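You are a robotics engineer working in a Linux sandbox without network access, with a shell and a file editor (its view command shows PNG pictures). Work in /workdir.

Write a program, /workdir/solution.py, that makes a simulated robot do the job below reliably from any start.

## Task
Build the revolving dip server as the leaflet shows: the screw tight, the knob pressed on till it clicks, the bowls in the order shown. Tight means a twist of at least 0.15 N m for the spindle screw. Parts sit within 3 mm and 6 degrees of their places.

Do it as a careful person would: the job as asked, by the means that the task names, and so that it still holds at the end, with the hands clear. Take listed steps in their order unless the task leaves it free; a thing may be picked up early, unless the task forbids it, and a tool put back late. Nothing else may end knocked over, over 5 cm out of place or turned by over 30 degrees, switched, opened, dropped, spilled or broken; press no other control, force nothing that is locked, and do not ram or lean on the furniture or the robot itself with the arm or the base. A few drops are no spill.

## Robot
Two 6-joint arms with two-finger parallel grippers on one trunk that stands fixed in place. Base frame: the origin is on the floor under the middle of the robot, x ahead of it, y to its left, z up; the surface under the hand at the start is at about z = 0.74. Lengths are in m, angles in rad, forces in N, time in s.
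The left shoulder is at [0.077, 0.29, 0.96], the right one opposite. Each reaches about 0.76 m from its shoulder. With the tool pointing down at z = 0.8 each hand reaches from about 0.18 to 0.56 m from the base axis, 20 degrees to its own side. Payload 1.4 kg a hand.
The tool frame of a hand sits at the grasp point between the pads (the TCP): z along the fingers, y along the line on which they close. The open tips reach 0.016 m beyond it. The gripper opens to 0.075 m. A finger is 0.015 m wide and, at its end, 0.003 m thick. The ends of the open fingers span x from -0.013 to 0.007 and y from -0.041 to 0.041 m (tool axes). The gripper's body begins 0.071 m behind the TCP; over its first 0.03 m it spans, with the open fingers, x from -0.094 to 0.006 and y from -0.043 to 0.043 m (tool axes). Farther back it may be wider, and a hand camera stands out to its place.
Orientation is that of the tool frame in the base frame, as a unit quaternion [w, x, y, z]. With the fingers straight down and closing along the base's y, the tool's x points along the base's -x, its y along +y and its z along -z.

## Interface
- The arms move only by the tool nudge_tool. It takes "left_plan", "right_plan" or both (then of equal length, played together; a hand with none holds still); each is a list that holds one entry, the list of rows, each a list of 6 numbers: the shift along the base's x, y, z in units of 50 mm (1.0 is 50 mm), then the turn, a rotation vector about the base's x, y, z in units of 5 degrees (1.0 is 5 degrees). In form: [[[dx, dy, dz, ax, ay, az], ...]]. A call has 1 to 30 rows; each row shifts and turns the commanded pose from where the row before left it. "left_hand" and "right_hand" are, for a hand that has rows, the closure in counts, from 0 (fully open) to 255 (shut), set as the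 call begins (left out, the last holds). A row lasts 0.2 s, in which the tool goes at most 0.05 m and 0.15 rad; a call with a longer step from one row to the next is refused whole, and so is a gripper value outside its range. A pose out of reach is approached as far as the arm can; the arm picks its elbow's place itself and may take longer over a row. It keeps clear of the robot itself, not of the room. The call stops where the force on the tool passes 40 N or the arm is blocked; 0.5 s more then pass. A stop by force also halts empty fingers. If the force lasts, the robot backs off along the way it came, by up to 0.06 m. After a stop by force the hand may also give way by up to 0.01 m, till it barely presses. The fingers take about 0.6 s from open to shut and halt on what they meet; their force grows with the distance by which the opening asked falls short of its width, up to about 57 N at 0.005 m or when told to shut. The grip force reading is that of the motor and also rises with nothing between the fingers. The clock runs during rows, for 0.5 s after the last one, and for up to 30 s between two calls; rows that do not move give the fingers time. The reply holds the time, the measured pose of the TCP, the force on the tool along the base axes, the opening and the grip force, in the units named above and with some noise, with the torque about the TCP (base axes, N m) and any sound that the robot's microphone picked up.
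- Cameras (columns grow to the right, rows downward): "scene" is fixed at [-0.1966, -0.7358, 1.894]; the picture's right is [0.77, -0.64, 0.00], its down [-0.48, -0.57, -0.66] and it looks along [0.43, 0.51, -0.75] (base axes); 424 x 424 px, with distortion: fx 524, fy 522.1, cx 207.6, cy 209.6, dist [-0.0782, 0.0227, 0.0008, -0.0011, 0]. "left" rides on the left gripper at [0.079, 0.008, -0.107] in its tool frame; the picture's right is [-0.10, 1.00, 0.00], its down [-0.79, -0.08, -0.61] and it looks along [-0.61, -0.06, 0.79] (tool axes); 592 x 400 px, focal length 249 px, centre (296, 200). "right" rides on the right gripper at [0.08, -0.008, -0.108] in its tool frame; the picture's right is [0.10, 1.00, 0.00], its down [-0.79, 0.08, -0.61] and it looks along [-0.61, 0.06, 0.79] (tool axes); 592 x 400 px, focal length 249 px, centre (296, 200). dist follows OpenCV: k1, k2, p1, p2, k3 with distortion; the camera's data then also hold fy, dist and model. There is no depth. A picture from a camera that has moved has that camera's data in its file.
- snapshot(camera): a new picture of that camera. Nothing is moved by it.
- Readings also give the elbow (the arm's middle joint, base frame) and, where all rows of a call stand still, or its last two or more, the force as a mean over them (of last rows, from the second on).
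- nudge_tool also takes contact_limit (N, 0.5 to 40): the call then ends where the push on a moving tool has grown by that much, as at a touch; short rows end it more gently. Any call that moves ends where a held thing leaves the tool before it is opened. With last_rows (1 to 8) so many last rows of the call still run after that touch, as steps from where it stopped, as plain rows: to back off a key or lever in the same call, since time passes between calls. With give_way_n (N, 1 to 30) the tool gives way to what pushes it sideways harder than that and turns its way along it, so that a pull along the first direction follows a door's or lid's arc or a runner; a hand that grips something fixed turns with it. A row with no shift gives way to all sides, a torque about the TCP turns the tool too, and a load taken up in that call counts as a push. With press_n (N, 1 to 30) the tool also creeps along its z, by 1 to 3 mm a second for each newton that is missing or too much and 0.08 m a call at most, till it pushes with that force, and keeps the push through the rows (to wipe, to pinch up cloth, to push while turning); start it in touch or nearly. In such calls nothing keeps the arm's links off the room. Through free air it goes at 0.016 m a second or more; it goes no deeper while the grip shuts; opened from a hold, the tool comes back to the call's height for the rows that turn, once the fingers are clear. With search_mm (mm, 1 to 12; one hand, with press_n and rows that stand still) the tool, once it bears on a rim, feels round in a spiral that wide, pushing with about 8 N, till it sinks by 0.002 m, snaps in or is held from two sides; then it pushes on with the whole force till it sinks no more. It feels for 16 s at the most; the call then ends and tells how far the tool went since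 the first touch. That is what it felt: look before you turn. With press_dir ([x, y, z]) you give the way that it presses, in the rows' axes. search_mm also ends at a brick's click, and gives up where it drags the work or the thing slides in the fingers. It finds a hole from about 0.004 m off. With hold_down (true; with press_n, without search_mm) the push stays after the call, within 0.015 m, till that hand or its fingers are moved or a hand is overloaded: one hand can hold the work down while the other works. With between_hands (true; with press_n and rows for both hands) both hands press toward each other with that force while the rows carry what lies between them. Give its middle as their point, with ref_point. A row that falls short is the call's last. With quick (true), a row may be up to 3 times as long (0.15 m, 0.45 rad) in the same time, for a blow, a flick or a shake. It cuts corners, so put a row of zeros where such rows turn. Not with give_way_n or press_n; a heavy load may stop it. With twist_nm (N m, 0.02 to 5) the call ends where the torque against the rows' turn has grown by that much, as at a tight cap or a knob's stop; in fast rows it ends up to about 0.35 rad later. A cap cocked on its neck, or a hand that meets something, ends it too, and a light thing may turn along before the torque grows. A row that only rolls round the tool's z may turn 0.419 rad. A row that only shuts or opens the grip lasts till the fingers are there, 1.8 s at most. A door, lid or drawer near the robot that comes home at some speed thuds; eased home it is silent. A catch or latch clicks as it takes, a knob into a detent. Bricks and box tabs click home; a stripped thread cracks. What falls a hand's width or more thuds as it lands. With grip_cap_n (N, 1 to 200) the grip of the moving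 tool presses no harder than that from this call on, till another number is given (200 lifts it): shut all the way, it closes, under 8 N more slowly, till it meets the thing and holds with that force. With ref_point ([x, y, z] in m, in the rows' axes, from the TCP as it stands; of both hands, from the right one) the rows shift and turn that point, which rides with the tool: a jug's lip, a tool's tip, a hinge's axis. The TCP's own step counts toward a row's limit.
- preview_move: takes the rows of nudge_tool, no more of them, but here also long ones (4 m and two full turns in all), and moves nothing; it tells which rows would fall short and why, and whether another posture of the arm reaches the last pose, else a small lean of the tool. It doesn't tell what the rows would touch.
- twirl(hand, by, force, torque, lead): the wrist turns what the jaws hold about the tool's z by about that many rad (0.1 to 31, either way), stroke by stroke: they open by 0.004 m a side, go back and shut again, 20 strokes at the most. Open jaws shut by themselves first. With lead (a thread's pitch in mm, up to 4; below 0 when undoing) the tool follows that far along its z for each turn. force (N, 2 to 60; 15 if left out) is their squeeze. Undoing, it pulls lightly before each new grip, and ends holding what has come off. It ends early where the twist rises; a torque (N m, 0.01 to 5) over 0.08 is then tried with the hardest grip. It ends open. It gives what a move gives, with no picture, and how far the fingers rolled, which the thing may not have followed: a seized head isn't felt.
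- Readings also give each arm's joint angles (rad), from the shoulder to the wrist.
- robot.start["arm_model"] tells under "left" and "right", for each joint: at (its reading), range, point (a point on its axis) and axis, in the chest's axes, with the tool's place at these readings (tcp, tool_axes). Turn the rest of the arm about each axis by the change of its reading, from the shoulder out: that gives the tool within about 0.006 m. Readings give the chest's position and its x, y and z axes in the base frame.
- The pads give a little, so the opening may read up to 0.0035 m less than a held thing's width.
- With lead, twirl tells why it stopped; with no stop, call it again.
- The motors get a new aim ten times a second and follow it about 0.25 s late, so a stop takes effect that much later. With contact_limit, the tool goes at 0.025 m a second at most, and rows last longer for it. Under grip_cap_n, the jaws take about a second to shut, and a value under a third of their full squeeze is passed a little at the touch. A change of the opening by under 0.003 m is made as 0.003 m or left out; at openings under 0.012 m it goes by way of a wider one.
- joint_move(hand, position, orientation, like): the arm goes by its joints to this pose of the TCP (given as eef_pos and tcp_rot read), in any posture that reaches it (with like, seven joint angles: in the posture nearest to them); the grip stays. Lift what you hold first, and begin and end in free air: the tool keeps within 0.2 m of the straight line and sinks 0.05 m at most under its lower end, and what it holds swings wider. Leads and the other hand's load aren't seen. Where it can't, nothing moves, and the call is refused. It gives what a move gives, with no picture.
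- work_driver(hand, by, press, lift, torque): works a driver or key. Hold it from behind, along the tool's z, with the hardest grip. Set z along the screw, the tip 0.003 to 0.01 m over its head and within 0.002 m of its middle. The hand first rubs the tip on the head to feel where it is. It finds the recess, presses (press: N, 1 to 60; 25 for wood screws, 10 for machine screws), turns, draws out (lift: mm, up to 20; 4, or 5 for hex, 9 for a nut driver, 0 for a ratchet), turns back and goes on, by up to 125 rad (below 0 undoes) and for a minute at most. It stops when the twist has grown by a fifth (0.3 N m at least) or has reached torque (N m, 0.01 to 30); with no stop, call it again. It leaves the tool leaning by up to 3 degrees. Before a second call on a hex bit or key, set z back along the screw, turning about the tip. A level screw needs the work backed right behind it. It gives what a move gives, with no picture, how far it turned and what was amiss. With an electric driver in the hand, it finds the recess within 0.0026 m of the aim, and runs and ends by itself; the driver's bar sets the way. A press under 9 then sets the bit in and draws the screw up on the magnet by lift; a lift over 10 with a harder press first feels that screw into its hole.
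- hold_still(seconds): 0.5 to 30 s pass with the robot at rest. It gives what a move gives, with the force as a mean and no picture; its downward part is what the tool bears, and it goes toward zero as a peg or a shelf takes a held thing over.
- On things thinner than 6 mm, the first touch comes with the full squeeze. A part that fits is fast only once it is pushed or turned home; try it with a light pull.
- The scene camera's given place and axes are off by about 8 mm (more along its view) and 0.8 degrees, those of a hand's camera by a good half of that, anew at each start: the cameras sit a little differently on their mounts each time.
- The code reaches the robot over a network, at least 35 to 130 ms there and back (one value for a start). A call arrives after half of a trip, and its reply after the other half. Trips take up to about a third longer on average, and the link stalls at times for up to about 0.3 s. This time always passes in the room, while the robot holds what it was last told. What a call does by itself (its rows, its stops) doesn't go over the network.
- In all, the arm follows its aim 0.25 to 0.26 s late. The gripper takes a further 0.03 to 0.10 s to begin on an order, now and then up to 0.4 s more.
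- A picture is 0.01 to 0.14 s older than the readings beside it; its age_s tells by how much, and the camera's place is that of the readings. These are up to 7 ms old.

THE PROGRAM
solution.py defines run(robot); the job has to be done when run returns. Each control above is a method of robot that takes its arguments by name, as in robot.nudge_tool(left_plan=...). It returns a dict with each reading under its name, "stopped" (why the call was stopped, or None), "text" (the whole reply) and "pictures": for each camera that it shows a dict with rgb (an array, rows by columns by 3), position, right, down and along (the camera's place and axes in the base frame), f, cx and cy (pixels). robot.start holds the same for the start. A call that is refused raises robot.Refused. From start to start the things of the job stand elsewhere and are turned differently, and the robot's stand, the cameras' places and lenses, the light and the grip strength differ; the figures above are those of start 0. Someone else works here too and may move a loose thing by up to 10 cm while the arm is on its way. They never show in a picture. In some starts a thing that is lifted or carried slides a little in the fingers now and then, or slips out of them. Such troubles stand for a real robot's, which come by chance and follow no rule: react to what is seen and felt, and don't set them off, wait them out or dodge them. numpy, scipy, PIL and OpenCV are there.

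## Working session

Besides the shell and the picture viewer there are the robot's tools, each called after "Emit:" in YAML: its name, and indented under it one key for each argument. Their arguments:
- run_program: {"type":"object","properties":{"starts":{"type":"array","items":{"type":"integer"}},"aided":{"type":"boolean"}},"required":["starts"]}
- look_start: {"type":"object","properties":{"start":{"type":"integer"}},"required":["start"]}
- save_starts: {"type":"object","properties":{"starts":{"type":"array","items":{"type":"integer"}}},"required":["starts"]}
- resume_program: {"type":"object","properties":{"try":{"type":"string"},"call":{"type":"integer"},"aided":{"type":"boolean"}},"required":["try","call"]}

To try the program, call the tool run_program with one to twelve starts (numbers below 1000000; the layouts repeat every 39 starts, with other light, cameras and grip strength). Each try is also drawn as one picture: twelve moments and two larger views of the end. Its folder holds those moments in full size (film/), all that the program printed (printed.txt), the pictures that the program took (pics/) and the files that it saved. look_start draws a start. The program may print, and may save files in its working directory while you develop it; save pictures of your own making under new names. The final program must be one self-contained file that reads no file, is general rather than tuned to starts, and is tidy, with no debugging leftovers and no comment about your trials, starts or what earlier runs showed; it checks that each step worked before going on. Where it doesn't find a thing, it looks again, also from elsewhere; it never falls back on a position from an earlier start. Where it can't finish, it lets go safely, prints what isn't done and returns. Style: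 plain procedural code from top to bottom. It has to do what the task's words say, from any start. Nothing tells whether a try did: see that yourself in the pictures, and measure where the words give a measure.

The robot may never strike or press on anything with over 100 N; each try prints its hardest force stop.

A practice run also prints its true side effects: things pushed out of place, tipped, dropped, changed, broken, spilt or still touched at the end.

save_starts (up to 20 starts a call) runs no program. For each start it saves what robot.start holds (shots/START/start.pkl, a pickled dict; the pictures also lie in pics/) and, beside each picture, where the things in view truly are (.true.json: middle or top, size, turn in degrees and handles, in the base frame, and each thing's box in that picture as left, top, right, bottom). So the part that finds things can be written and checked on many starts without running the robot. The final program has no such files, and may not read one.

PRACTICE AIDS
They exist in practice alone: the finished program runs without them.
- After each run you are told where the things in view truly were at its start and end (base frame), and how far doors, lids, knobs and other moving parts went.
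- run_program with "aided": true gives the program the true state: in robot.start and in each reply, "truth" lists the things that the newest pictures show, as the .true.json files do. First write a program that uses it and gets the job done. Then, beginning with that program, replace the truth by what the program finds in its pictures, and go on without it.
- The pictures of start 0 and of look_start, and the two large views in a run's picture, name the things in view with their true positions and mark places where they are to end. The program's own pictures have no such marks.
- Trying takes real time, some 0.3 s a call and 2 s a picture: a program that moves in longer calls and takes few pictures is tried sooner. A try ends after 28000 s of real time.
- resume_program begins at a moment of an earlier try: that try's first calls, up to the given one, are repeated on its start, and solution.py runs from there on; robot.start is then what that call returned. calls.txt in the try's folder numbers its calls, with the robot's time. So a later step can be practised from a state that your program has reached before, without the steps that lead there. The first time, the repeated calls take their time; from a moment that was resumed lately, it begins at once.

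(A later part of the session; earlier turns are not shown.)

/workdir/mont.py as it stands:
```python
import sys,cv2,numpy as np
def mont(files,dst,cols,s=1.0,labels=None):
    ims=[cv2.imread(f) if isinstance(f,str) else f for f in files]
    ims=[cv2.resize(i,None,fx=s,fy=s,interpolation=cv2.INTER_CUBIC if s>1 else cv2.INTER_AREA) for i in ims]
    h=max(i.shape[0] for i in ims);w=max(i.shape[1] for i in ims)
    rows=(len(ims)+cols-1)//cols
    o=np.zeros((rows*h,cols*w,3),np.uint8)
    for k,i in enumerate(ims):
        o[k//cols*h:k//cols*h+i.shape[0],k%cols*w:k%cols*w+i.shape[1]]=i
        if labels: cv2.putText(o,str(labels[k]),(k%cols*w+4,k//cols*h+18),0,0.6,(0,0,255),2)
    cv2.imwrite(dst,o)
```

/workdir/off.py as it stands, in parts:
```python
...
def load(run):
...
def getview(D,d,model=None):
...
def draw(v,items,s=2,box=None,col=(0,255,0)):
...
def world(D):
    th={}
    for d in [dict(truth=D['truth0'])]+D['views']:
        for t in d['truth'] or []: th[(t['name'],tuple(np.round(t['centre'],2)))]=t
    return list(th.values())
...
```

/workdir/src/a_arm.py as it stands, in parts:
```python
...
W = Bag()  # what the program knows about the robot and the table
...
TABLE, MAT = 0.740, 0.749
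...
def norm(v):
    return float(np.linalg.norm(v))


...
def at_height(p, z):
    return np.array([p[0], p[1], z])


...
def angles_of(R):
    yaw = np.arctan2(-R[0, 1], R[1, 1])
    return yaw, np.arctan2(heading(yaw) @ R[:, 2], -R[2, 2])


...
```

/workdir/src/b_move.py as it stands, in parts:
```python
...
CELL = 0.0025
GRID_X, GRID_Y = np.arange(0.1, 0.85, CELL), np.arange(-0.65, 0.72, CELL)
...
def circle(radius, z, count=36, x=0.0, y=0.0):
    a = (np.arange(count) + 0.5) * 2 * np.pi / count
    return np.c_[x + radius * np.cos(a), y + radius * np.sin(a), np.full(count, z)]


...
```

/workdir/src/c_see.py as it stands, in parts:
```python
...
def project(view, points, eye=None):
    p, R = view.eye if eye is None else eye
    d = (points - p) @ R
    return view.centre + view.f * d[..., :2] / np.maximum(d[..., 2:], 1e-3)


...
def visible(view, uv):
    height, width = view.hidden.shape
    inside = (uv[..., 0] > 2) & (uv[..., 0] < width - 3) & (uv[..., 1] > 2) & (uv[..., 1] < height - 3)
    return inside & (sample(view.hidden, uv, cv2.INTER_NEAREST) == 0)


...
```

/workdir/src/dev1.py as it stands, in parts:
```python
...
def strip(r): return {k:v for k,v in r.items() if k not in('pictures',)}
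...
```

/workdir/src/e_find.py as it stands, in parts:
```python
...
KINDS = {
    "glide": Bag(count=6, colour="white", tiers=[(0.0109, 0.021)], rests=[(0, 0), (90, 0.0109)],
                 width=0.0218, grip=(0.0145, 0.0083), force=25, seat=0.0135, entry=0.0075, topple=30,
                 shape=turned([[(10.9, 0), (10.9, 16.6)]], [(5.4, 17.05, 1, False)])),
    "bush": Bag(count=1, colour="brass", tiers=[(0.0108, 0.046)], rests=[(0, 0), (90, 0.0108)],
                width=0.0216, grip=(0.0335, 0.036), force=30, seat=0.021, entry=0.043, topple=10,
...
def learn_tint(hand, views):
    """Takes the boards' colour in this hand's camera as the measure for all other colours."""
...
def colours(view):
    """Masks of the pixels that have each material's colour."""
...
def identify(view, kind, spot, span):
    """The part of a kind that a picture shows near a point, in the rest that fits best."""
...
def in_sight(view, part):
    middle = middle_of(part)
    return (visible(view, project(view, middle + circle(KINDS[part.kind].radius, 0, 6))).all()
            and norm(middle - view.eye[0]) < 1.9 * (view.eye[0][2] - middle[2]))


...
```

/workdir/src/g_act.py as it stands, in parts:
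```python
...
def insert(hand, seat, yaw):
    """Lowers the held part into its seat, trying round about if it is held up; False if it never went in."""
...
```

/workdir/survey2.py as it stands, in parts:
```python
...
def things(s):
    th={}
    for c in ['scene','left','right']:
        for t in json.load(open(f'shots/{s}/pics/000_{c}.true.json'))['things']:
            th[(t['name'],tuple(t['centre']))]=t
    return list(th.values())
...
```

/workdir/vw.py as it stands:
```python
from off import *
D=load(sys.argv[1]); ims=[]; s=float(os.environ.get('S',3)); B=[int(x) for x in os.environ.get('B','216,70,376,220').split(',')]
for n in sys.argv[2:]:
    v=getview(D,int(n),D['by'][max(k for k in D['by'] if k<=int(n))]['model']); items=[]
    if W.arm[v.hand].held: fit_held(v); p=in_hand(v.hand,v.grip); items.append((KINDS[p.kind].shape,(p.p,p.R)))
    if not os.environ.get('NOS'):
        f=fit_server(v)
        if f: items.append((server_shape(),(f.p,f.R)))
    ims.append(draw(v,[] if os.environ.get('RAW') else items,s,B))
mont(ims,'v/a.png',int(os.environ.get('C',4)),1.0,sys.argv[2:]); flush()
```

View /workdir/v/a.png

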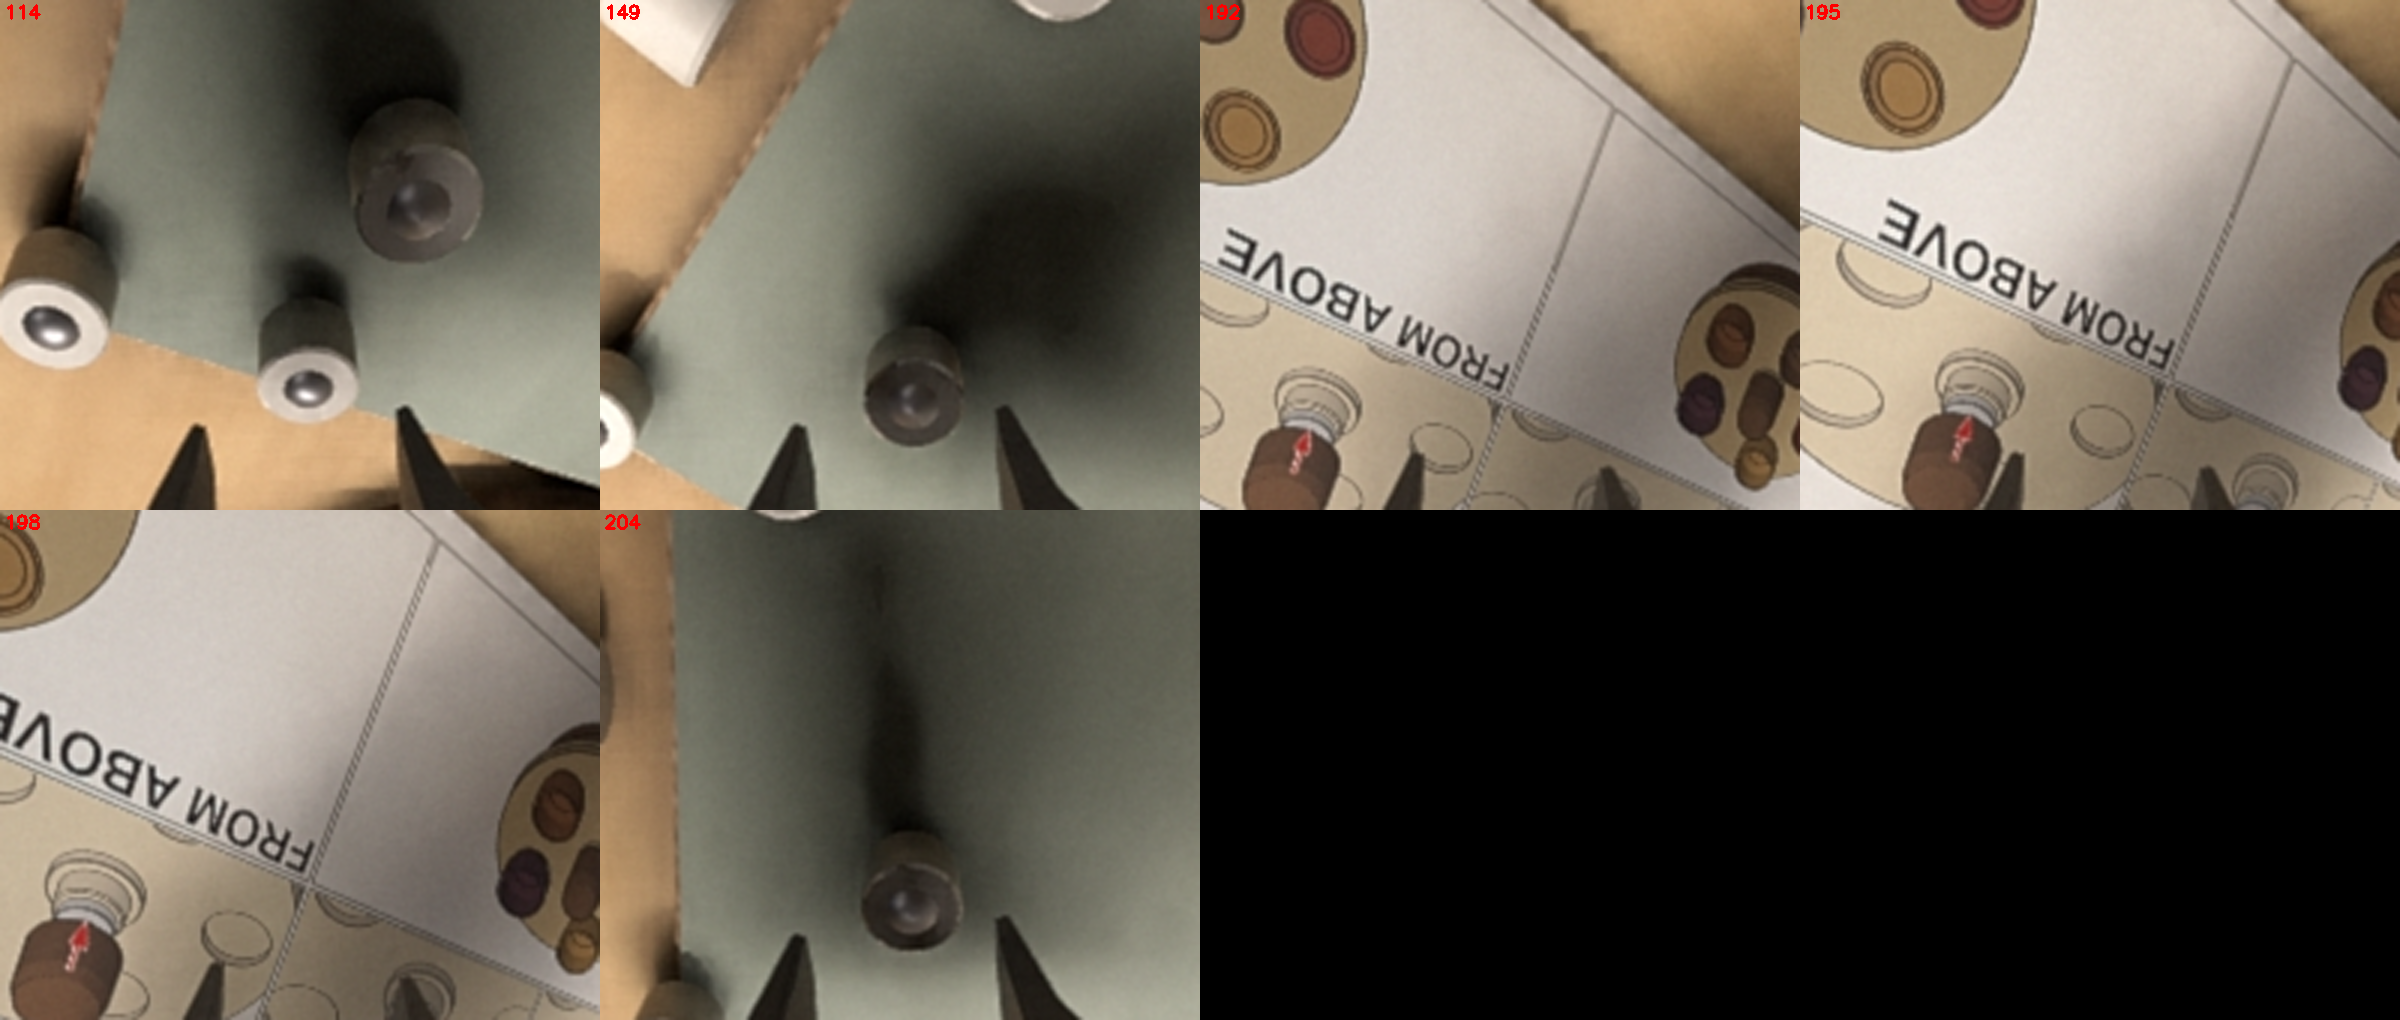

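```bash
cd /workdir && python3 - <<'EOF'
import re
for run in ('021_start13','021_start34'):
  for l in open(f'runs/{run}/notes.txt'):
    if '] stock' in l:
        print(l.split()[0],[ (m[0].replace(' ',''),m[1]) for m in re.findall(r"'glide', \(\[(.*?)\]\), '(\w*)'",l)])
    if 'spare glide' in l and float(l.split()[3])>.45: print('   ',l.strip())
EOF
python3 - <<'EOF'
import sys; sys.path.insert(0,'/workdir')
from off import *
D=load('021_start13')
for t in world(D):
    if 'glide' in t['name'] and t['tilt']>20: print(t)
EOF
grep -v "approach \[\|  server\|wood\|spare\|stock" runs/021_start13/notes.txt | awk -F'[][]' '$2>=500' | cut -c1-150 | grep -v "held\|hover\|lowered\|lifted\|shut\|grasp\|released\|sits" | head -30
```

```text
[90] [('0.227,0.309,0.749', ''), ('0.259,0.131,0.749', ''), ('0.227,0.251,0.749', ''), ('0.207,0.123,0.749', ''), ('0.26,0.174,0.749', '')]
[189] [('0.226,0.309,0.749', ''), ('0.226,0.251,0.749', ''), ('0.206,0.123,0.749', ''), ('0.26,0.174,0.749', ''), ('0.761,-0.098,0.751', 'lies')]
[244] [('0.226,0.251,0.749', ''), ('0.206,0.124,0.749', ''), ('0.226,0.309,0.749', ''), ('0.259,0.174,0.749', '')]
    [320]   spare glide 0.52 [0.14  0.161 0.751] True
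    [320]   spare glide 0.51 [0.141 0.005 0.751] True
[320] [('0.207,0.124,0.749', ''), ('0.278,0.34,0.749', ''), ('0.226,0.252,0.749', ''), ('0.173,0.205,0.751', 'lies')]
[403] [('0.227,0.251,0.749', ''), ('0.723,0.094,0.751', 'lies'), ('0.207,0.124,0.749', '')]
    [458]   spare glide 0.47 [0.364 0.562 0.751] True
[458] [('0.205,0.125,0.749', ''), ('0.226,0.252,0.749', '')]
    [504]   spare glide 0.51 [0.141 0.006 0.751] True
    [504]   spare glide 0.48 [0.726 0.025 0.751] True
    [504]   spare glide 0.66 [0.226 0.252 0.749] False
[504] [('0.206,0.124,0.749', ''), ('0.173,0.205,0.751', 'lies'), ('0.141,0.163,0.751', 'lies')]
[588] [('0.226,0.251,0.749', '')]
    [668]   spare glide 0.48 [0.363 0.561 0.751] True
[668] []
    [708]   spare glide 0.52 [0.141 0.164 0.751] True
    [708]   spare glide 0.53 [0.173 0.199 0.751] True
[708] [('0.141,0.007,0.751', 'lies')]
[748] [('0.723,0.095,0.751', 'lies')]
[798] []
    [838]   spare glide 0.52 [ 0.629 -0.33   0.751] True
    [838]   spare glide 0.51 [0.142 0.006 0.751] True
    [838]   spare glide 0.50 [ 0.142 -0.179  0.751] True
    [838]   spare glide 0.62 [0.174 0.204 0.751] True
[838] [('0.141,0.163,0.751', 'lies')]
[878] [('0.723,0.094,0.751', 'lies')]
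    [928]   spare glide 0.46 [0.364 0.561 0.751] True
[928] []
    [968]   spare glide 0.51 [0.141 0.163 0.751] True
    [968]   spare glide 0.48 [0.585 0.068 0.751] True
    [968]   spare glide 0.48 [ 0.607 -0.202  0.751] True
    [968]   spare glide 0.61 [0.173 0.205 0.751] True
[968] [('0.141,0.006,0.751', 'lies')]
[1008] []
    [1048]   spare glide 0.46 [ 0.63  -0.33   0.751] True
[1048] [('0.363,0.561,0.751', 'lies')]
    [1097]   spare glide 0.51 [0.141 0.008 0.751] True
    [1097]   spare glide 0.47 [ 0.141 -0.083  0.75 ] True
    [1097]   spare glide 0.61 [0.173 0.204 0.751] True
[1097] [('0.141,0.163,0.751', 'lies')]
    [86]   spare glide 0.51 [0.744 0.564 0.751] True
    [86]   spare glide 0.49 [ 0.682 -0.652  0.75 ] True
    [86]   spare glide 0.52 [0.766 0.109 0.751] True
    [86]   spare glide 0.46 [ 0.666 -0.651  0.751] True
[86] [('0.418,0.372,0.749', ''), ('0.508,0.137,0.749', ''), ('0.399,0.252,0.749', ''), ('0.399,0.194,0.749', ''), ('0.576,0.129,0.749', ''), ('0.377,0.316,0.76', 'lies')]
    [337]   spare glide 0.54 [0.765 0.105 0.751] True
    [337]   spare glide 0.52 [ 0.682 -0.652  0.752] True
    [337]   spare glide 0.50 [ 0.666 -0.652  0.751] True
[337] [('0.38,0.325,0.749', '')]
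[1071] []
{'name': 'ball glide', 'centre': [0.196, 0.203, 0.751], 'size': [0.022, 0.021, 0.021], 'yaw': 91.0, 'tilt': 90, 'foot_top_z': [0.736, 0.765]}
[508]    refind 0.62 18 [ 3.6 -2.3 -0.6] [90. -9.]
[508]    ball [-0.0033  0.0124  0.0899]
[508] move glide right 1.2 [0.206 0.124 0.749] [90.  5. 45.  5.] None
[514]    refind 0.93 58 [ 0.5 -0.9 -0.2] [0. 3.]
[514]    refind glide err [-15.1  -0.3   0.4] tilt 0 0 z [0.749, 0.77]
[542] ===== 4 glide t=820
[542] move glide left 25.3 [0.177 0.204 0.751] [ -9. -25. -60.  50.] [ 0.308 -0.138  0.74 ]
[548]    refind 0.49 26 [-5.5  5.1  0.4] [90. 85.]
[548]    refind glide NONE
[548] SEARCH glide
[588] move glide left 4.1 [0.226 0.251 0.749] [ -15.  -15. -135.  -15.] None
[594]    refind 0.63 42 [ 0.2  0.9 -0.7] [  0. 107.]
[594]    refind glide err [-15.4   2.3  -0.4] tilt 0 0 z [0.749, 0.77]
[628] ===== 5 glide t=960
[628] NO WAY glide []
[628] SEARCH glide
[668] NO WAY glide []
[668] SEARCH glide
[708] NO WAY glide []
[708] SEARCH glide
[752]    refind 0.45 12 [ 5.   0.5 -0.2] [90.  6.]
[755]    refind 0.42 13 [ 1.8  4.8 -0.1] [90. 97.]
[758]    refind 0.39 10 [4.3 1.8 0. ] [90.  6.]
[758] NO WAY glide []
[758] SEARCH glide
[798] NO WAY glide []
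[798] SEARCH glide
[838] NO WAY glide []
[838] SEARCH glide
[882]    refind 0.40 9 [ 5.3  0.6 -0. ] [90.  6.]
```

```bash
cd /workdir && grep -v "approach \[\|  server\|wood\|spare\|stock" runs/021_start27/notes.txt | awk -F'[][]' '$2>=80 && $2<=330' | cut -c1-200 | awk '/ball|lies|90\.|stage|move|!|tilt 9|tilt 8|NOT|=====/ {print}' | head -50
```

```text
[104] ===== 0 glide t=170
[107]    refind 0.58 17 [-0.2 -2.6 -0.1] [90. -1.]
[110]    refind 0.55 13 [-0.2 -3.4  0.1] [90.  4.]
[113]    refind 0.63 20 [-0.6 -1.7 -0.1] [90.  1.]
[113]    ball [-0.031   0.0133  0.0476]
[113] move glide left 0.0 [0.435 0.317 0.749] [ -0.   0. -30.   0.] None
[141] ===== 1 glide t=216
[141] move glide left 0.0 [0.381 0.283 0.749] [ -0.   0. -30.   0.] None
[169] ===== 2 glide t=249
[169] move glide left 0.0 [0.387 0.513 0.749] [ 30.   0. -45.   0.] None
[201] ===== 3 glide t=294
[201] move glide left 0.3 [0.503 0.257 0.749] [ -0.   5. -45.   5.] None
[229] ===== 4 glide t=331
[229] move glide left 0.6 [0.508 0.31  0.749] [ -0.  10. -30.  10.] None
[260] ===== 5 glide t=369
[260] move glide left 48.2 [0.598 0.228 0.751] [ 1. 25. 30. 25.] [0.305 0.273 0.751]
[265]    refind 0.64 31 [-2.5  4.9  0.7] [90. 80.]
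[265]    refind glide err [-2.7 -1.1  0.4] tilt 90 90 z [0.736, 0.765]
[273]    lifted glide err [-1.  -2.7  1.6] tilt 91 93 z [0.736, 0.766]
[279] move glide left 15.8 [0.305 0.274 0.751] [ 30. -35. -15.  45.] [0.463 0.205 0.74 ]
[284]    refind 0.77 25 [-6.9  5.8 -0.1] [ 90. 121.]
[284]    refind glide err [-5.2 -0.1 -0.2] tilt 90 90 z [0.736, 0.765]
[293]    lifted glide err [-0.6 -3.  -0.1] tilt 90 94 z [0.753, 0.782]
[298] move glide left 0.5 [0.461 0.206 0.74 ] [-15.  10. -30.  10.] None
[303]    refind 0.75 42 [-1.6 -0.1  1.1] [90. 77.]
[303]    refind glide err [-1.2 -0.1  0.6] tilt 90 90 z [0.737, 0.765]
[310]    lifted glide err [ 1.1 -6.9  0.3] tilt 91 74 z [0.748, 0.775]
[311] ! stopped in row 26 (left hand): the force on the tool passed its limit at 46 N (the readings are from after the stop) []
[312] ! None ['left hand out of reach, approached as far as the arm can: row 1 (row 1: joint 4 at its end (1 is at the shoulder); short by 0.008 m and 0.0 rad)']
[313] ! None ['left hand out of reach, approached as far as the arm can: row 1 (row 1: joint 4 at its end (1 is at the shoulder); short by 0.017 m and 0.0 rad)']
[314] ! None ['left hand out of reach, approached as far as the arm can: row 1 (row 1: joint 4 at its end (1 is at the shoulder); short by 0.036 m and 0.035 rad)']
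[315] ! None ['left hand out of reach, approached as far as the arm can: row 1 (row 1: joint 4 at its end (1 is at the shoulder); short by 0.035 m and 0.017 rad)']
[316] ! None ['left hand out of reach, approached as far as the arm can: row 1 (row 1: joint 4 at its end (1 is at the shoulder); short by 0.034 m and 0.017 rad)']
[319] ! None ['left hand out of reach, approached as far as the arm can: row 1 (row 1: joint 4 at its end (1 is at the shoulder); short by 0.017 m and 0.017 rad)']
[322] ! None ['left hand out of reach, approached as far as the arm can: row 1 (row 1: joint 4 at its end (1 is at the shoulder); short by 0.015 m and 0.017 rad)']
[325] ! None ['left hand out of reach, approached as far as the arm can: row 1 (row 1: joint 4 at its end (1 is at the shoulder); short by 0.017 m and 0.017 rad)']
[328] ! None ['left hand out of reach, approached as far as the arm can: row 1 (row 1: joint 4 at its end (1 is at the shoulder); short by 0.017 m and 0.017 rad)']
[329] ! None ['left hand out of reach, approached as far as the arm can: row 1 (row 1: joint 4 at its end (1 is at the shoulder); short by 0.036 m and 0.017 rad)']
[330] ! None ['left hand out of reach, approached as far as the arm can: row 1 (row 1: joint 4 at its end (1 is at the shoulder); short by 0.035 m and 0.017 rad)']
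```

```bash
cd /workdir && ls runs | tr '\n' ' '; cat det.py; cat > ly.py <<'EOF'
from off import *
ims=[];labs=[]
for run in sys.argv[1:]:
    D=load(run)
    T=[t for t in world(D) if 'glide' in t['name'] and t['tilt']>60][:1]
    if not T: continue
    t=T[0]; b=[x for x in D['truth0'] if 'base' in x['name']][0]
    d0=[d for d in D['views'] if 'look_about' in d['tag']][:12]
    gauge=d0[-1]['base']-at_height(b['centre'],TABLE)
    W.base=d0[-1]['base']; W.ground=np.full((len(GRID_X),len(GRID_Y)),TABLE,np.float32)
    for d in d0:
        v=getview(D,d); c=np.array(t['centre'])+gauge
        part=Bag(kind='glide',p=c-[0,0,.01],R=np.eye(3))
        if not in_sight(v,part): continue
        if v.hand not in D.get('tints',{}) or W.arm[v.hand].tint is None: learn_tint(v.hand,[getview(D,x) for x in d0 if x['hand']==v.hand])
        f=identify(v,'glide',c,.01); u=project(v,c)
        box=(u[0]-25,u[1]-25,u[0]+25,u[1]+25)
        a=draw(v,[(KINDS['glide'].shape,(f.p,f.R))],5,box)
        m=Bag(**vars(v)); m.rgb=(np.dstack([colours(v)[k] for k in ('white','bare','glare')])*255).astype(np.uint8)
        ims+=[a,draw(m,[],5,box)]; labs+=['%s %.2f'%(run[-2:],f.merit),'%.2f %d'%(f.score,f.count)]
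mont(ims,'v/a.png',8,1.0,labs)
EOF
python3 ly.py 021_start13 021_start27 017_start24 017_start32
```

```text
002_start1 004_start0 005_start0 006_start0 006_start9 007_start0 008_start0 008_start13 008_start15 008_start17 008_start22 008_start24 008_start30 008_start34 008_start36 008_start5 009_start22 009_start36 010_start22 011_start22 012_start22 013_start22 014_start22 015_start22 016_start22 017_start13 017_start17 017_start21 017_start27 017_start3 017_start30 017_start31 017_start32 018_start0 018_start22 019_start0 019_start22 020_start0 021_start0 021_start13 021_start17 021_start21 021_start27 021_start3 021_start30 021_start34 from off import *
def setup(r):
    D=load(r); D['T']=world(D); vs=D['by']
    W.sightings=[(Bag(**vs[s[0]]),s[1],s[2]) for s in D['sightings']]; W.landmarks=[]; W.barred=[]; W.dropped=[]
    v,p,R=W.sightings[0]; e=place_camera(v,D['models'][v.hand]); W.base=e[0]+e[1]@p; W.base_yaw=np.arctan2(*(e[1]@R)[1::-1,0])
    update_models(); D['models']={h:W.arm[h].model for h in SIDE}; W.middle=W.base
    D['V']=V=[getview(D,d) for d in D['views'] if d['tag']=='survey' or ('look_about' in d['tag'] and d['n']<100)]
    for h in SIDE: learn_tint(h,[v for v in D['V'] if v.hand==h])
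    map_table(V); note_landmarks(take_stock(V,.016)); update_models()
    for v in V: develop(v)
    list_parts(V); return D
def report(D):
    T=D['truth0']+[t for d in D['views'] if d['n']<100 for t in d['truth'] or []]; out=[]
    for p in W.loose:
        c=[t for t in T if p.kind in t['name'].split()[-1]]
        if not c: continue
        t=min(c,key=lambda t:apart(t['centre'],middle_of(p))); e=apart(t['centre'],middle_of(p))
        bad=e>.016 or (t['tilt']>45)!=bool(lies(p)) or (p.kind=='bowl' and t['name'].split()[0]!=p.wood)
        if bad or getattr(p,'merit',1)<.75: out.append('%s%s %.2f e%.0f'%('BAD ' if bad else '',p.kind,getattr(p,'merit',1),e*1e3))
    return out
if __name__=='__main__':
  S=pickle.load(open('v/stock.pkl','rb')) if os.path.exists('v/stock.pkl') else {}
  for r in sorted(os.path.basename(r) for a in sys.argv[1:] for r in glob.glob('runs/'+a)):
    D=setup(r); W.reply={'t':0}; N=NOTES[:]; checkpoint('x'); S[r]=CHECK[-1][2]; NOTES.clear()
    k=max(i for i,n in enumerate(N) if 'wood' in n); N=N[[i for i,n in enumerate(N[:k]) if 'spare' in n or 1][0]:]
    sp=sorted({' '.join(n.split()[2:4]) for n in N if 'spare' in n},key=lambda s:-float(s.split()[1]))[:3]
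    print(r,len(W.loose),report(D),sp,' '.join(n.split()[2][:3]+n[n.index('[',3):n.index(']',5)+1] for n in sorted(N) if 'wood' in n),flush=True)
  pickle.dump(S,open('v/stock.pkl','wb'))Traceback (most recent call last):
  File "/workdir/ly.py", line 4, in <module>
    D=load(run)
  File "/workdir/off.py", line 6, in load
    run=glob.glob(f'/workdir/runs/{run}')[0]
        ~~~~~~~~~~~~~~~~~~~~~~~~~~~~~~~~~^^^
IndexError: list index out of range
```

```bash
cd /workdir && sed -i "s/if 'look_about' in d\['tag'\]\]\[:12\]/if 'look_about' in d['tag'] or d['tag']=='survey'][:12]/; s/gauge=d0\[-1\]\['base'\]-at_height(b\['centre'\],TABLE)/from det import setup; setup(run); gauge=W.base-at_height(b['centre'],TABLE); D['models']={h:W.arm[h].model for h in SIDE}/; s/W.base=d0\[-1\]\['base'\]; //" ly.py && python3 ly.py 021_start13 021_start27 017_start32 017_start27
```

```text
(no output)
```

View /workdir/v/a.png

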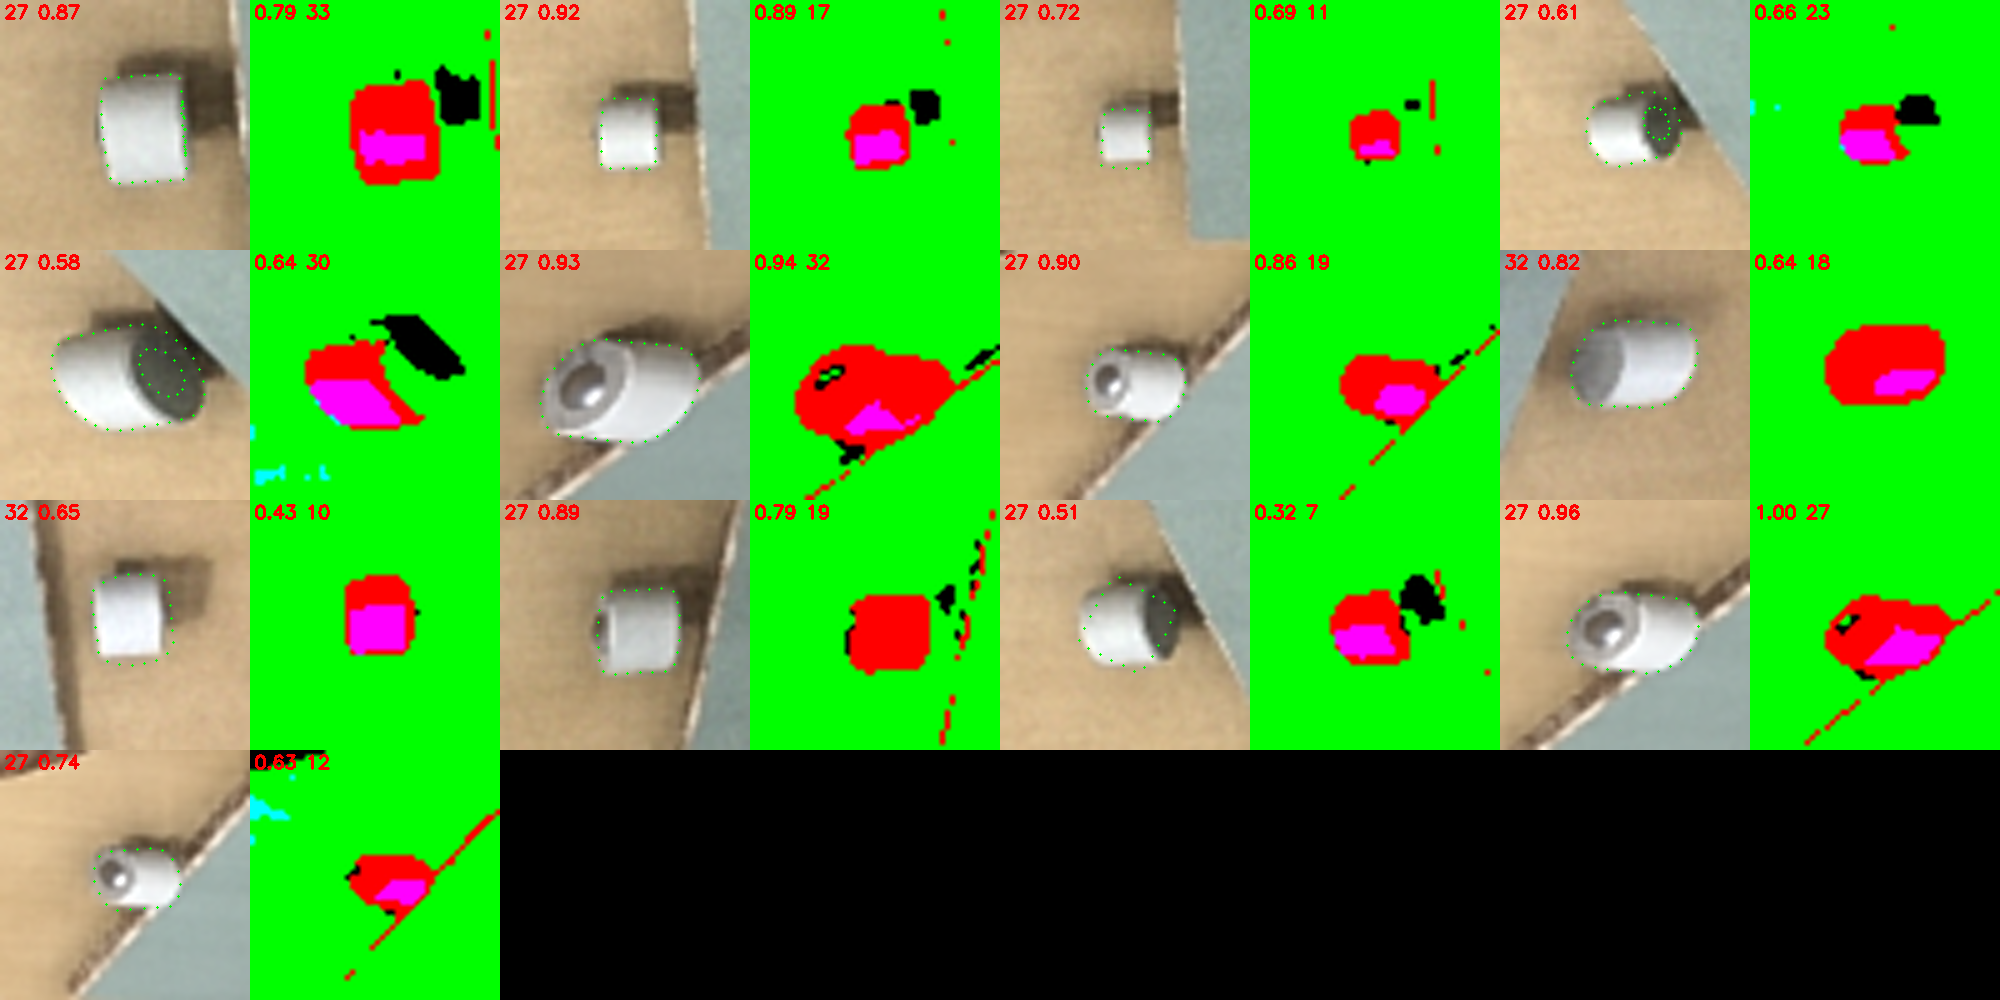

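```bash
cd /workdir && cat survey2.py | head -20; cat > cov.py <<'EOF'
from off import *
from survey2 import things
ims=[];labs=[]
P=[(t['centre'][0],t['centre'][1],t['name']) for s in range(39) for t in (things(s).values() if isinstance(things(s),dict) else things(s))]
for run in sys.argv[1:]:
    D=load(run); d0=[d for d in D['views'] if 'look_about' in d['tag']][:12]
    n=np.zeros((len(GRID_X),len(GRID_Y)))
    for d in d0:
        v=getview(D,d); grid=np.stack(np.broadcast_arrays(GRID_X[:,None],GRID_Y[None,:],.755),-1)
        n+=visible(v,project(v,grid))&(np.linalg.norm(grid-v.eye[0],axis=2)<1.9*(v.eye[0][2]-.755))
        if run==sys.argv[1]: print(v.hand,v.eye[0].round(2),np.degrees(angles_of(v.grip[1])).round())
    im=cv2.applyColorMap((np.minimum(n,5)*50).astype(np.uint8),cv2.COLORMAP_VIRIDIS)
    for x,y,name in P:
        if any(k in name.split()[-1] for k in KINDS): cv2.circle(im,(int((y-GRID_Y[0])/CELL),int((x-GRID_X[0])/CELL)),1,(0,0,255),-1)
    ims.append(np.ascontiguousarray(im[::-1,::-1])); labs.append(run)
mont(ims,'v/a.png',2,1.5,labs)
EOF
python3 cov.py 021_start13 021_start3 021_start34 021_start21
```

```text
import json,collections,numpy as np,pickle
def things(s):
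    th={}
    for c in ['scene','left','right']:
        for t in json.load(open(f'shots/{s}/pics/000_{c}.true.json'))['things']:
            th[(t['name'],tuple(t['centre']))]=t
    return list(th.values())
if __name__=='__main__':
  L=np.array([.06,.3]);R=np.array([.06,-.3])
  for s in range(39):
    T=things(s)
    g=lambda n:[t for t in T if n in t['name']]
    d=lambda t,A:np.linalg.norm(np.array(t['centre'][:2])-A)
    b=g('base')[0]
    print(s,b['centre'][:2],b['yaw'],'L%.2f R%.2f'%(d(b,L),d(b,R)),'top',g('top')[0]['centre'][:2],'%.2f'%d(g('top')[0],L),'gl %.2f-%.2f'%(min(d(t,L) for t in g('glide')),max(d(t,L) for t in g('glide'))),'bowl %.2f-%.2f'%(min(d(t,R) for t in g('bowl')),max(d(t,R) for t in g('bowl'))),'bush %.2f'%d(g('bush')[0],R),'wash %.2f'%d(g('wash')[0],R),'scr',['%.2f'%d(t,R) for t in g('screw')])
right [ 0.42 -0.21  1.02] [ 0. 14.]
right [ 0.33 -0.21  1.06] [0. 4.]
right [ 0.2  -0.21  1.08] [ 1. -0.]
right [ 0.19 -0.44  1.08] [ 0. -1.]
right [ 0.32 -0.44  1.06] [1. 4.]
right [ 0.4  -0.44  1.01] [ 0. 19.]
left [0.41 0.11 1.  ] [-1. 19.]
left [0.35 0.11 1.06] [0. 4.]
left [0.21 0.11 1.07] [-0. -1.]
left [0.21 0.34 1.07] [ 0. -1.]
left [0.34 0.34 1.06] [0. 5.]
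left [0.44 0.34 1.03] [ 0. 14.]
```

View /workdir/v/a.png

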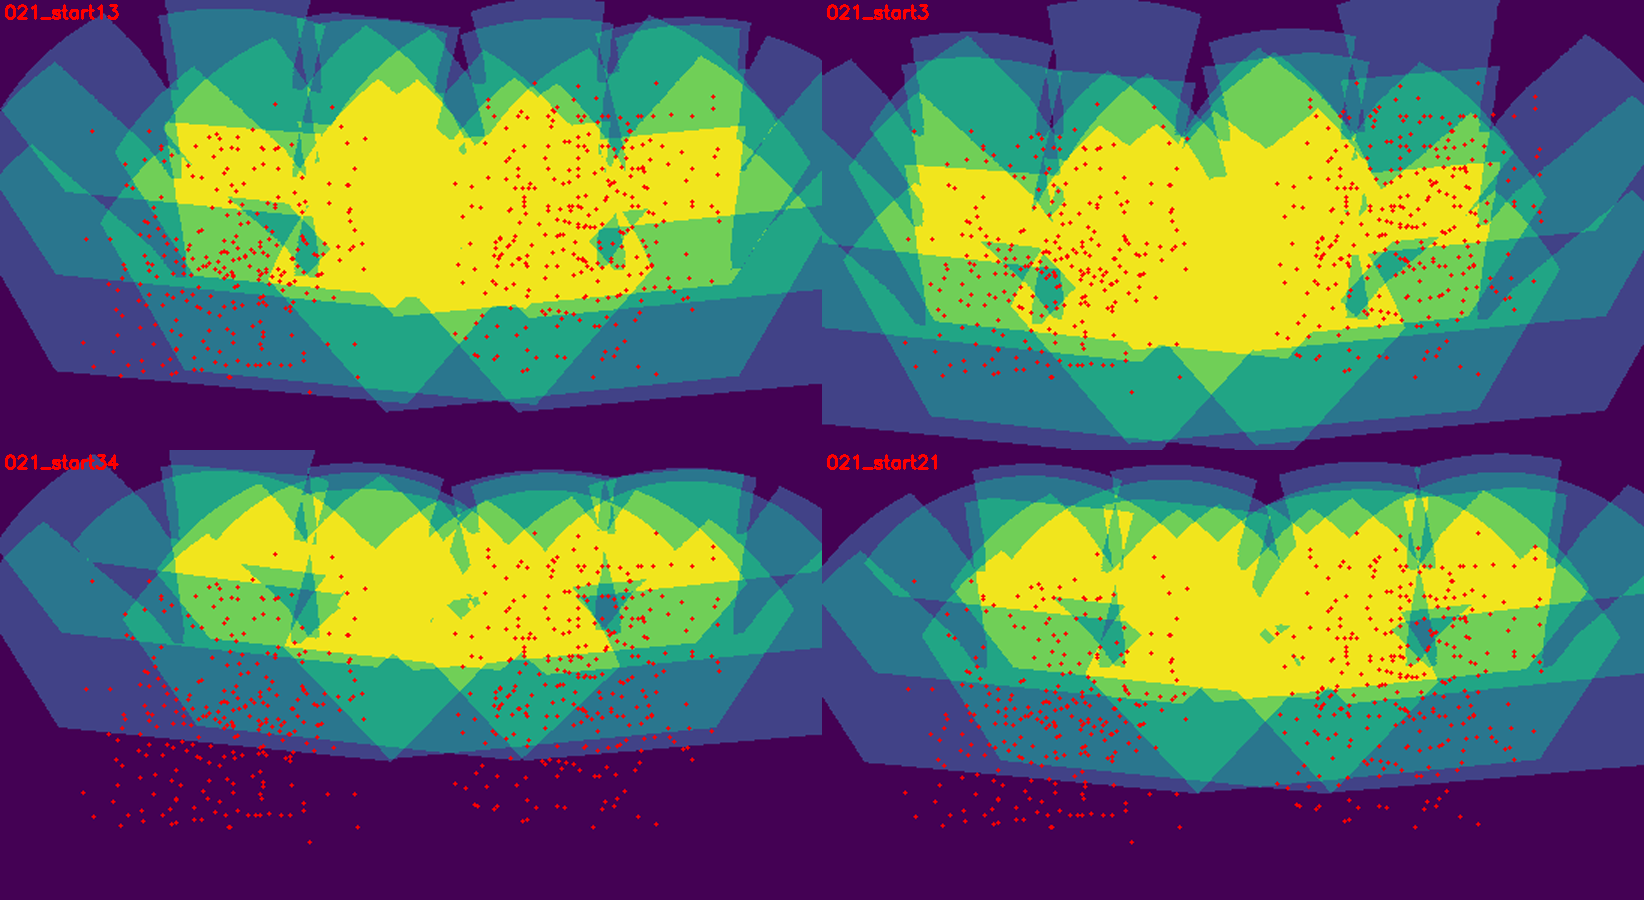

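```bash
cd /workdir && awk -F'[][]' '$2>=260 && $2<=312' runs/021_start27/notes.txt | cut -c1-150; python3 - <<'EOF'
from off import *
D=load('021_start27')
for L in D['log']:
    if 290<=L['n']<=313 and L['call']!='snapshot':
        r=L['r']; rows=np.array(L['args'].get('left_plan',[[]])[0])
        print(L['n'],np.round(r['left_eef_pos'],3),np.round(r['left_joint angles'],2),len(rows),r['left_force'],r['left_grip_width'])
EOF
NOS=1 S=4 B=226,70,366,215 python3 vw.py 021_start27 113 265 273 284 293 303 310 318 >/dev/null
```

```text
[260]    server 0.82 190 [-0.9  0.3  0.9] [-0.003  0.008 -0.   ] [0.1 0.1 0.2]
[260]    sits 0.93 28 0.60 [ 0.2 -0.3  1.1] [ 0.002 -0.001  0.001]
[260] ===== 5 glide t=369
[260] move glide left 48.2 [0.598 0.228 0.751] [ 1. 25. 30. 25.] [0.305 0.273 0.751]
[263]    approach [ 0.4  1.2 -0.1]
[265]    refind 0.64 31 [-2.5  4.9  0.7] [90. 80.]
[265]    refind glide err [-2.7 -1.1  0.4] tilt 90 90 z [0.736, 0.765]
[266]    approach [ 2.2 -0.1  2.6]
[267]    approach [ 0.  -1.2  0.5]
[270]    shut left [599.9 230.8 759.2] F [0.0, -1.1, 2.7] w 0.0207 gf 22.5000
[270]    grasp [-2.7 -0.1 -2.5]
[273]    held 0.41 11 [-0.1 -1.3 -1.2] [-0.001  0.004 -0.002] [0.9 0.3 0.7]
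[273]    lifted glide err [-1.  -2.7  1.6] tilt 91 93 z [0.736, 0.766]
[275]    approach [-5.2  1.9 -2.9]
[276]    approach [ 0.2 -0.4 -0.5]
[279] move glide left 15.8 [0.305 0.274 0.751] [ 30. -35. -15.  45.] [0.463 0.205 0.74 ]
[282]    approach [0.3 0.  0.2]
[284]    refind 0.77 25 [-6.9  5.8 -0.1] [ 90. 121.]
[284]    refind glide err [-5.2 -0.1 -0.2] tilt 90 90 z [0.736, 0.765]
[285]    approach [-1.5 -0.   2. ]
[286]    approach [ 1.6 -0.8 -1.2]
[287]    approach [-0.7  0.  -1.2]
[290]    shut left [311.3 291.1 760.7] F [1.2, 0.3, 0.0] w 0.0205 gf 23.3000
[290]    grasp [-0.4 -0.9 -0.6]
[293]    held 0.38 11 [-0.3 -0.4 -0. ] [ 0.    -0.001  0.004] [0.2 0.3 1.5]
[293]    lifted glide err [-0.6 -3.  -0.1] tilt 90 94 z [0.753, 0.782]
[295]    approach [ 0.  -0.1 -0.5]
[298] move glide left 0.5 [0.461 0.206 0.74 ] [-15.  10. -30.  10.] None
[301]    approach [3.4 0.6 0.9]
[303]    refind 0.75 42 [-1.6 -0.1  1.1] [90. 77.]
[303]    refind glide err [-1.2 -0.1  0.6] tilt 90 90 z [0.737, 0.765]
[304]    approach [-1.1 -0.3 -0.6]
[307]    shut left [458.3 210.1 761.8] F [-1.9, 0.1, 2.9] w 0.0207 gf 21.9000
[307]    grasp [-1.1  0.4 -0.7]
[310]    held 0.23 9 [-0.2  0.1  0.2] [ 0.     0.001 -0.   ] [0.8 0.4 1. ]
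[310]    lifted glide err [ 1.1 -6.9  0.3] tilt 91 74 z [0.748, 0.775]
[311] ! stopped in row 26 (left hand): the force on the tool passed its limit at 46 N (the readings are from after the stop) []
[312] ! None ['left hand out of reach, approached as far as the arm can: row 1 (row 1: joint 4 at its end (1 is at the shoulder); short by 0.008 m and
290 [0.312 0.294 0.762] [-0.16  0.97  0.    1.62  1.16  1.37  0.26] 3 [1.2, 0.3, 0.0] 0.0205
291 [0.31  0.295 0.78 ] [-0.16  0.93  0.    1.63  1.2   1.37  0.26] 4 [3.0, 0.5, -2.8] 0.0205
292 [0.31  0.295 0.78 ] [-0.16  0.93  0.    1.63  1.2   1.37  0.26] 1 [2.2, 0.6, -1.7] 0.0205
294 [0.462 0.21  0.796] [ 0.22  0.41  0.    2.33 -0.37  1.56 -0.06] 18 [1.1, -0.6, 1.1] 0.0205
295 [0.461 0.207 0.768] [ 0.23  0.52  0.    2.34 -0.48  1.56 -0.06] 6 [0.1, -1.0, 0.6] 0.0205
296 [0.46  0.208 0.756] [ 0.23  0.56  0.    2.34 -0.52  1.56 -0.06] 3 [-0.1, 0.3, 1.5] 0.0205
297 [0.462 0.207 0.757] [ 0.23  0.56  0.    2.35 -0.54  1.56 -0.06] 2 [0.1, -0.7, 0.8] 0.0356
298 [0.459 0.209 0.78 ] [ 0.22  0.46  0.    2.35 -0.44  1.56 -0.06] 4 [0.5, -0.8, -2.0] 0.0356
299 [0.459 0.209 0.78 ] [ 0.22  0.46  0.    2.35 -0.44  1.56 -0.06] 2 [0.8, -0.6, -1.5] 0.0356
300 [0.465 0.211 0.81 ] [ 0.22  0.7   0.    1.56  0.72  1.57 -0.07] 9 [-2.1, 1.0, 0.7] 0.0356
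301 [0.468 0.211 0.794] [ 0.22  0.74  0.    1.56  0.68  1.57 -0.08] 6 [1.0, 0.5, 1.6] 0.0356
302 [0.468 0.211 0.793] [ 0.22  0.74  0.    1.56  0.68  1.57 -0.08] 1 [0.2, -0.5, 0.8] 0.0356
304 [0.462 0.215 0.777] [ 0.22  0.75  0.    1.61  0.62  1.57 -0.08] 6 [1.5, 0.1, 1.4] 0.0356
305 [0.463 0.215 0.77 ] [ 0.22  0.77  0.    1.61  0.6   1.57 -0.08] 2 [-0.7, 0.8, 1.4] 0.0356
306 [0.463 0.215 0.761] [ 0.22  0.79  0.    1.61  0.58  1.57 -0.08] 2 [0.4, -0.1, 0.3] 0.0356
307 [0.462 0.215 0.76 ] [ 0.22  0.79  0.    1.61  0.58  1.57 -0.09] 3 [-1.9, 0.1, 2.9] 0.0207
308 [0.456 0.217 0.772] [ 0.21  0.77  0.    1.61  0.64  1.56 -0.09] 4 [-1.0, 0.4, -1.3] 0.0205
309 [0.456 0.217 0.772] [ 0.21  0.77  0.    1.61  0.64  1.56 -0.09] 1 [-0.4, -1.3, -1.2] 0.0205
311 [0.394 0.194 0.781] [ 0.36  1.27  0.    0.85  1.58  1.66 -0.14] 30 [-2.5, 1.4, 0.2] 0.0205
312 [0.397 0.192 0.778] [ 0.36  1.27  0.    0.85  1.56  1.65 -0.13] 4 [-1.9, 0.9, 0.9] 0.0205
313 [0.397 0.192 0.778] [ 0.36  1.27  0.    0.84  1.56  1.65 -0.13] 23 [-2.2, 1.6, 1.0] 0.0205
```

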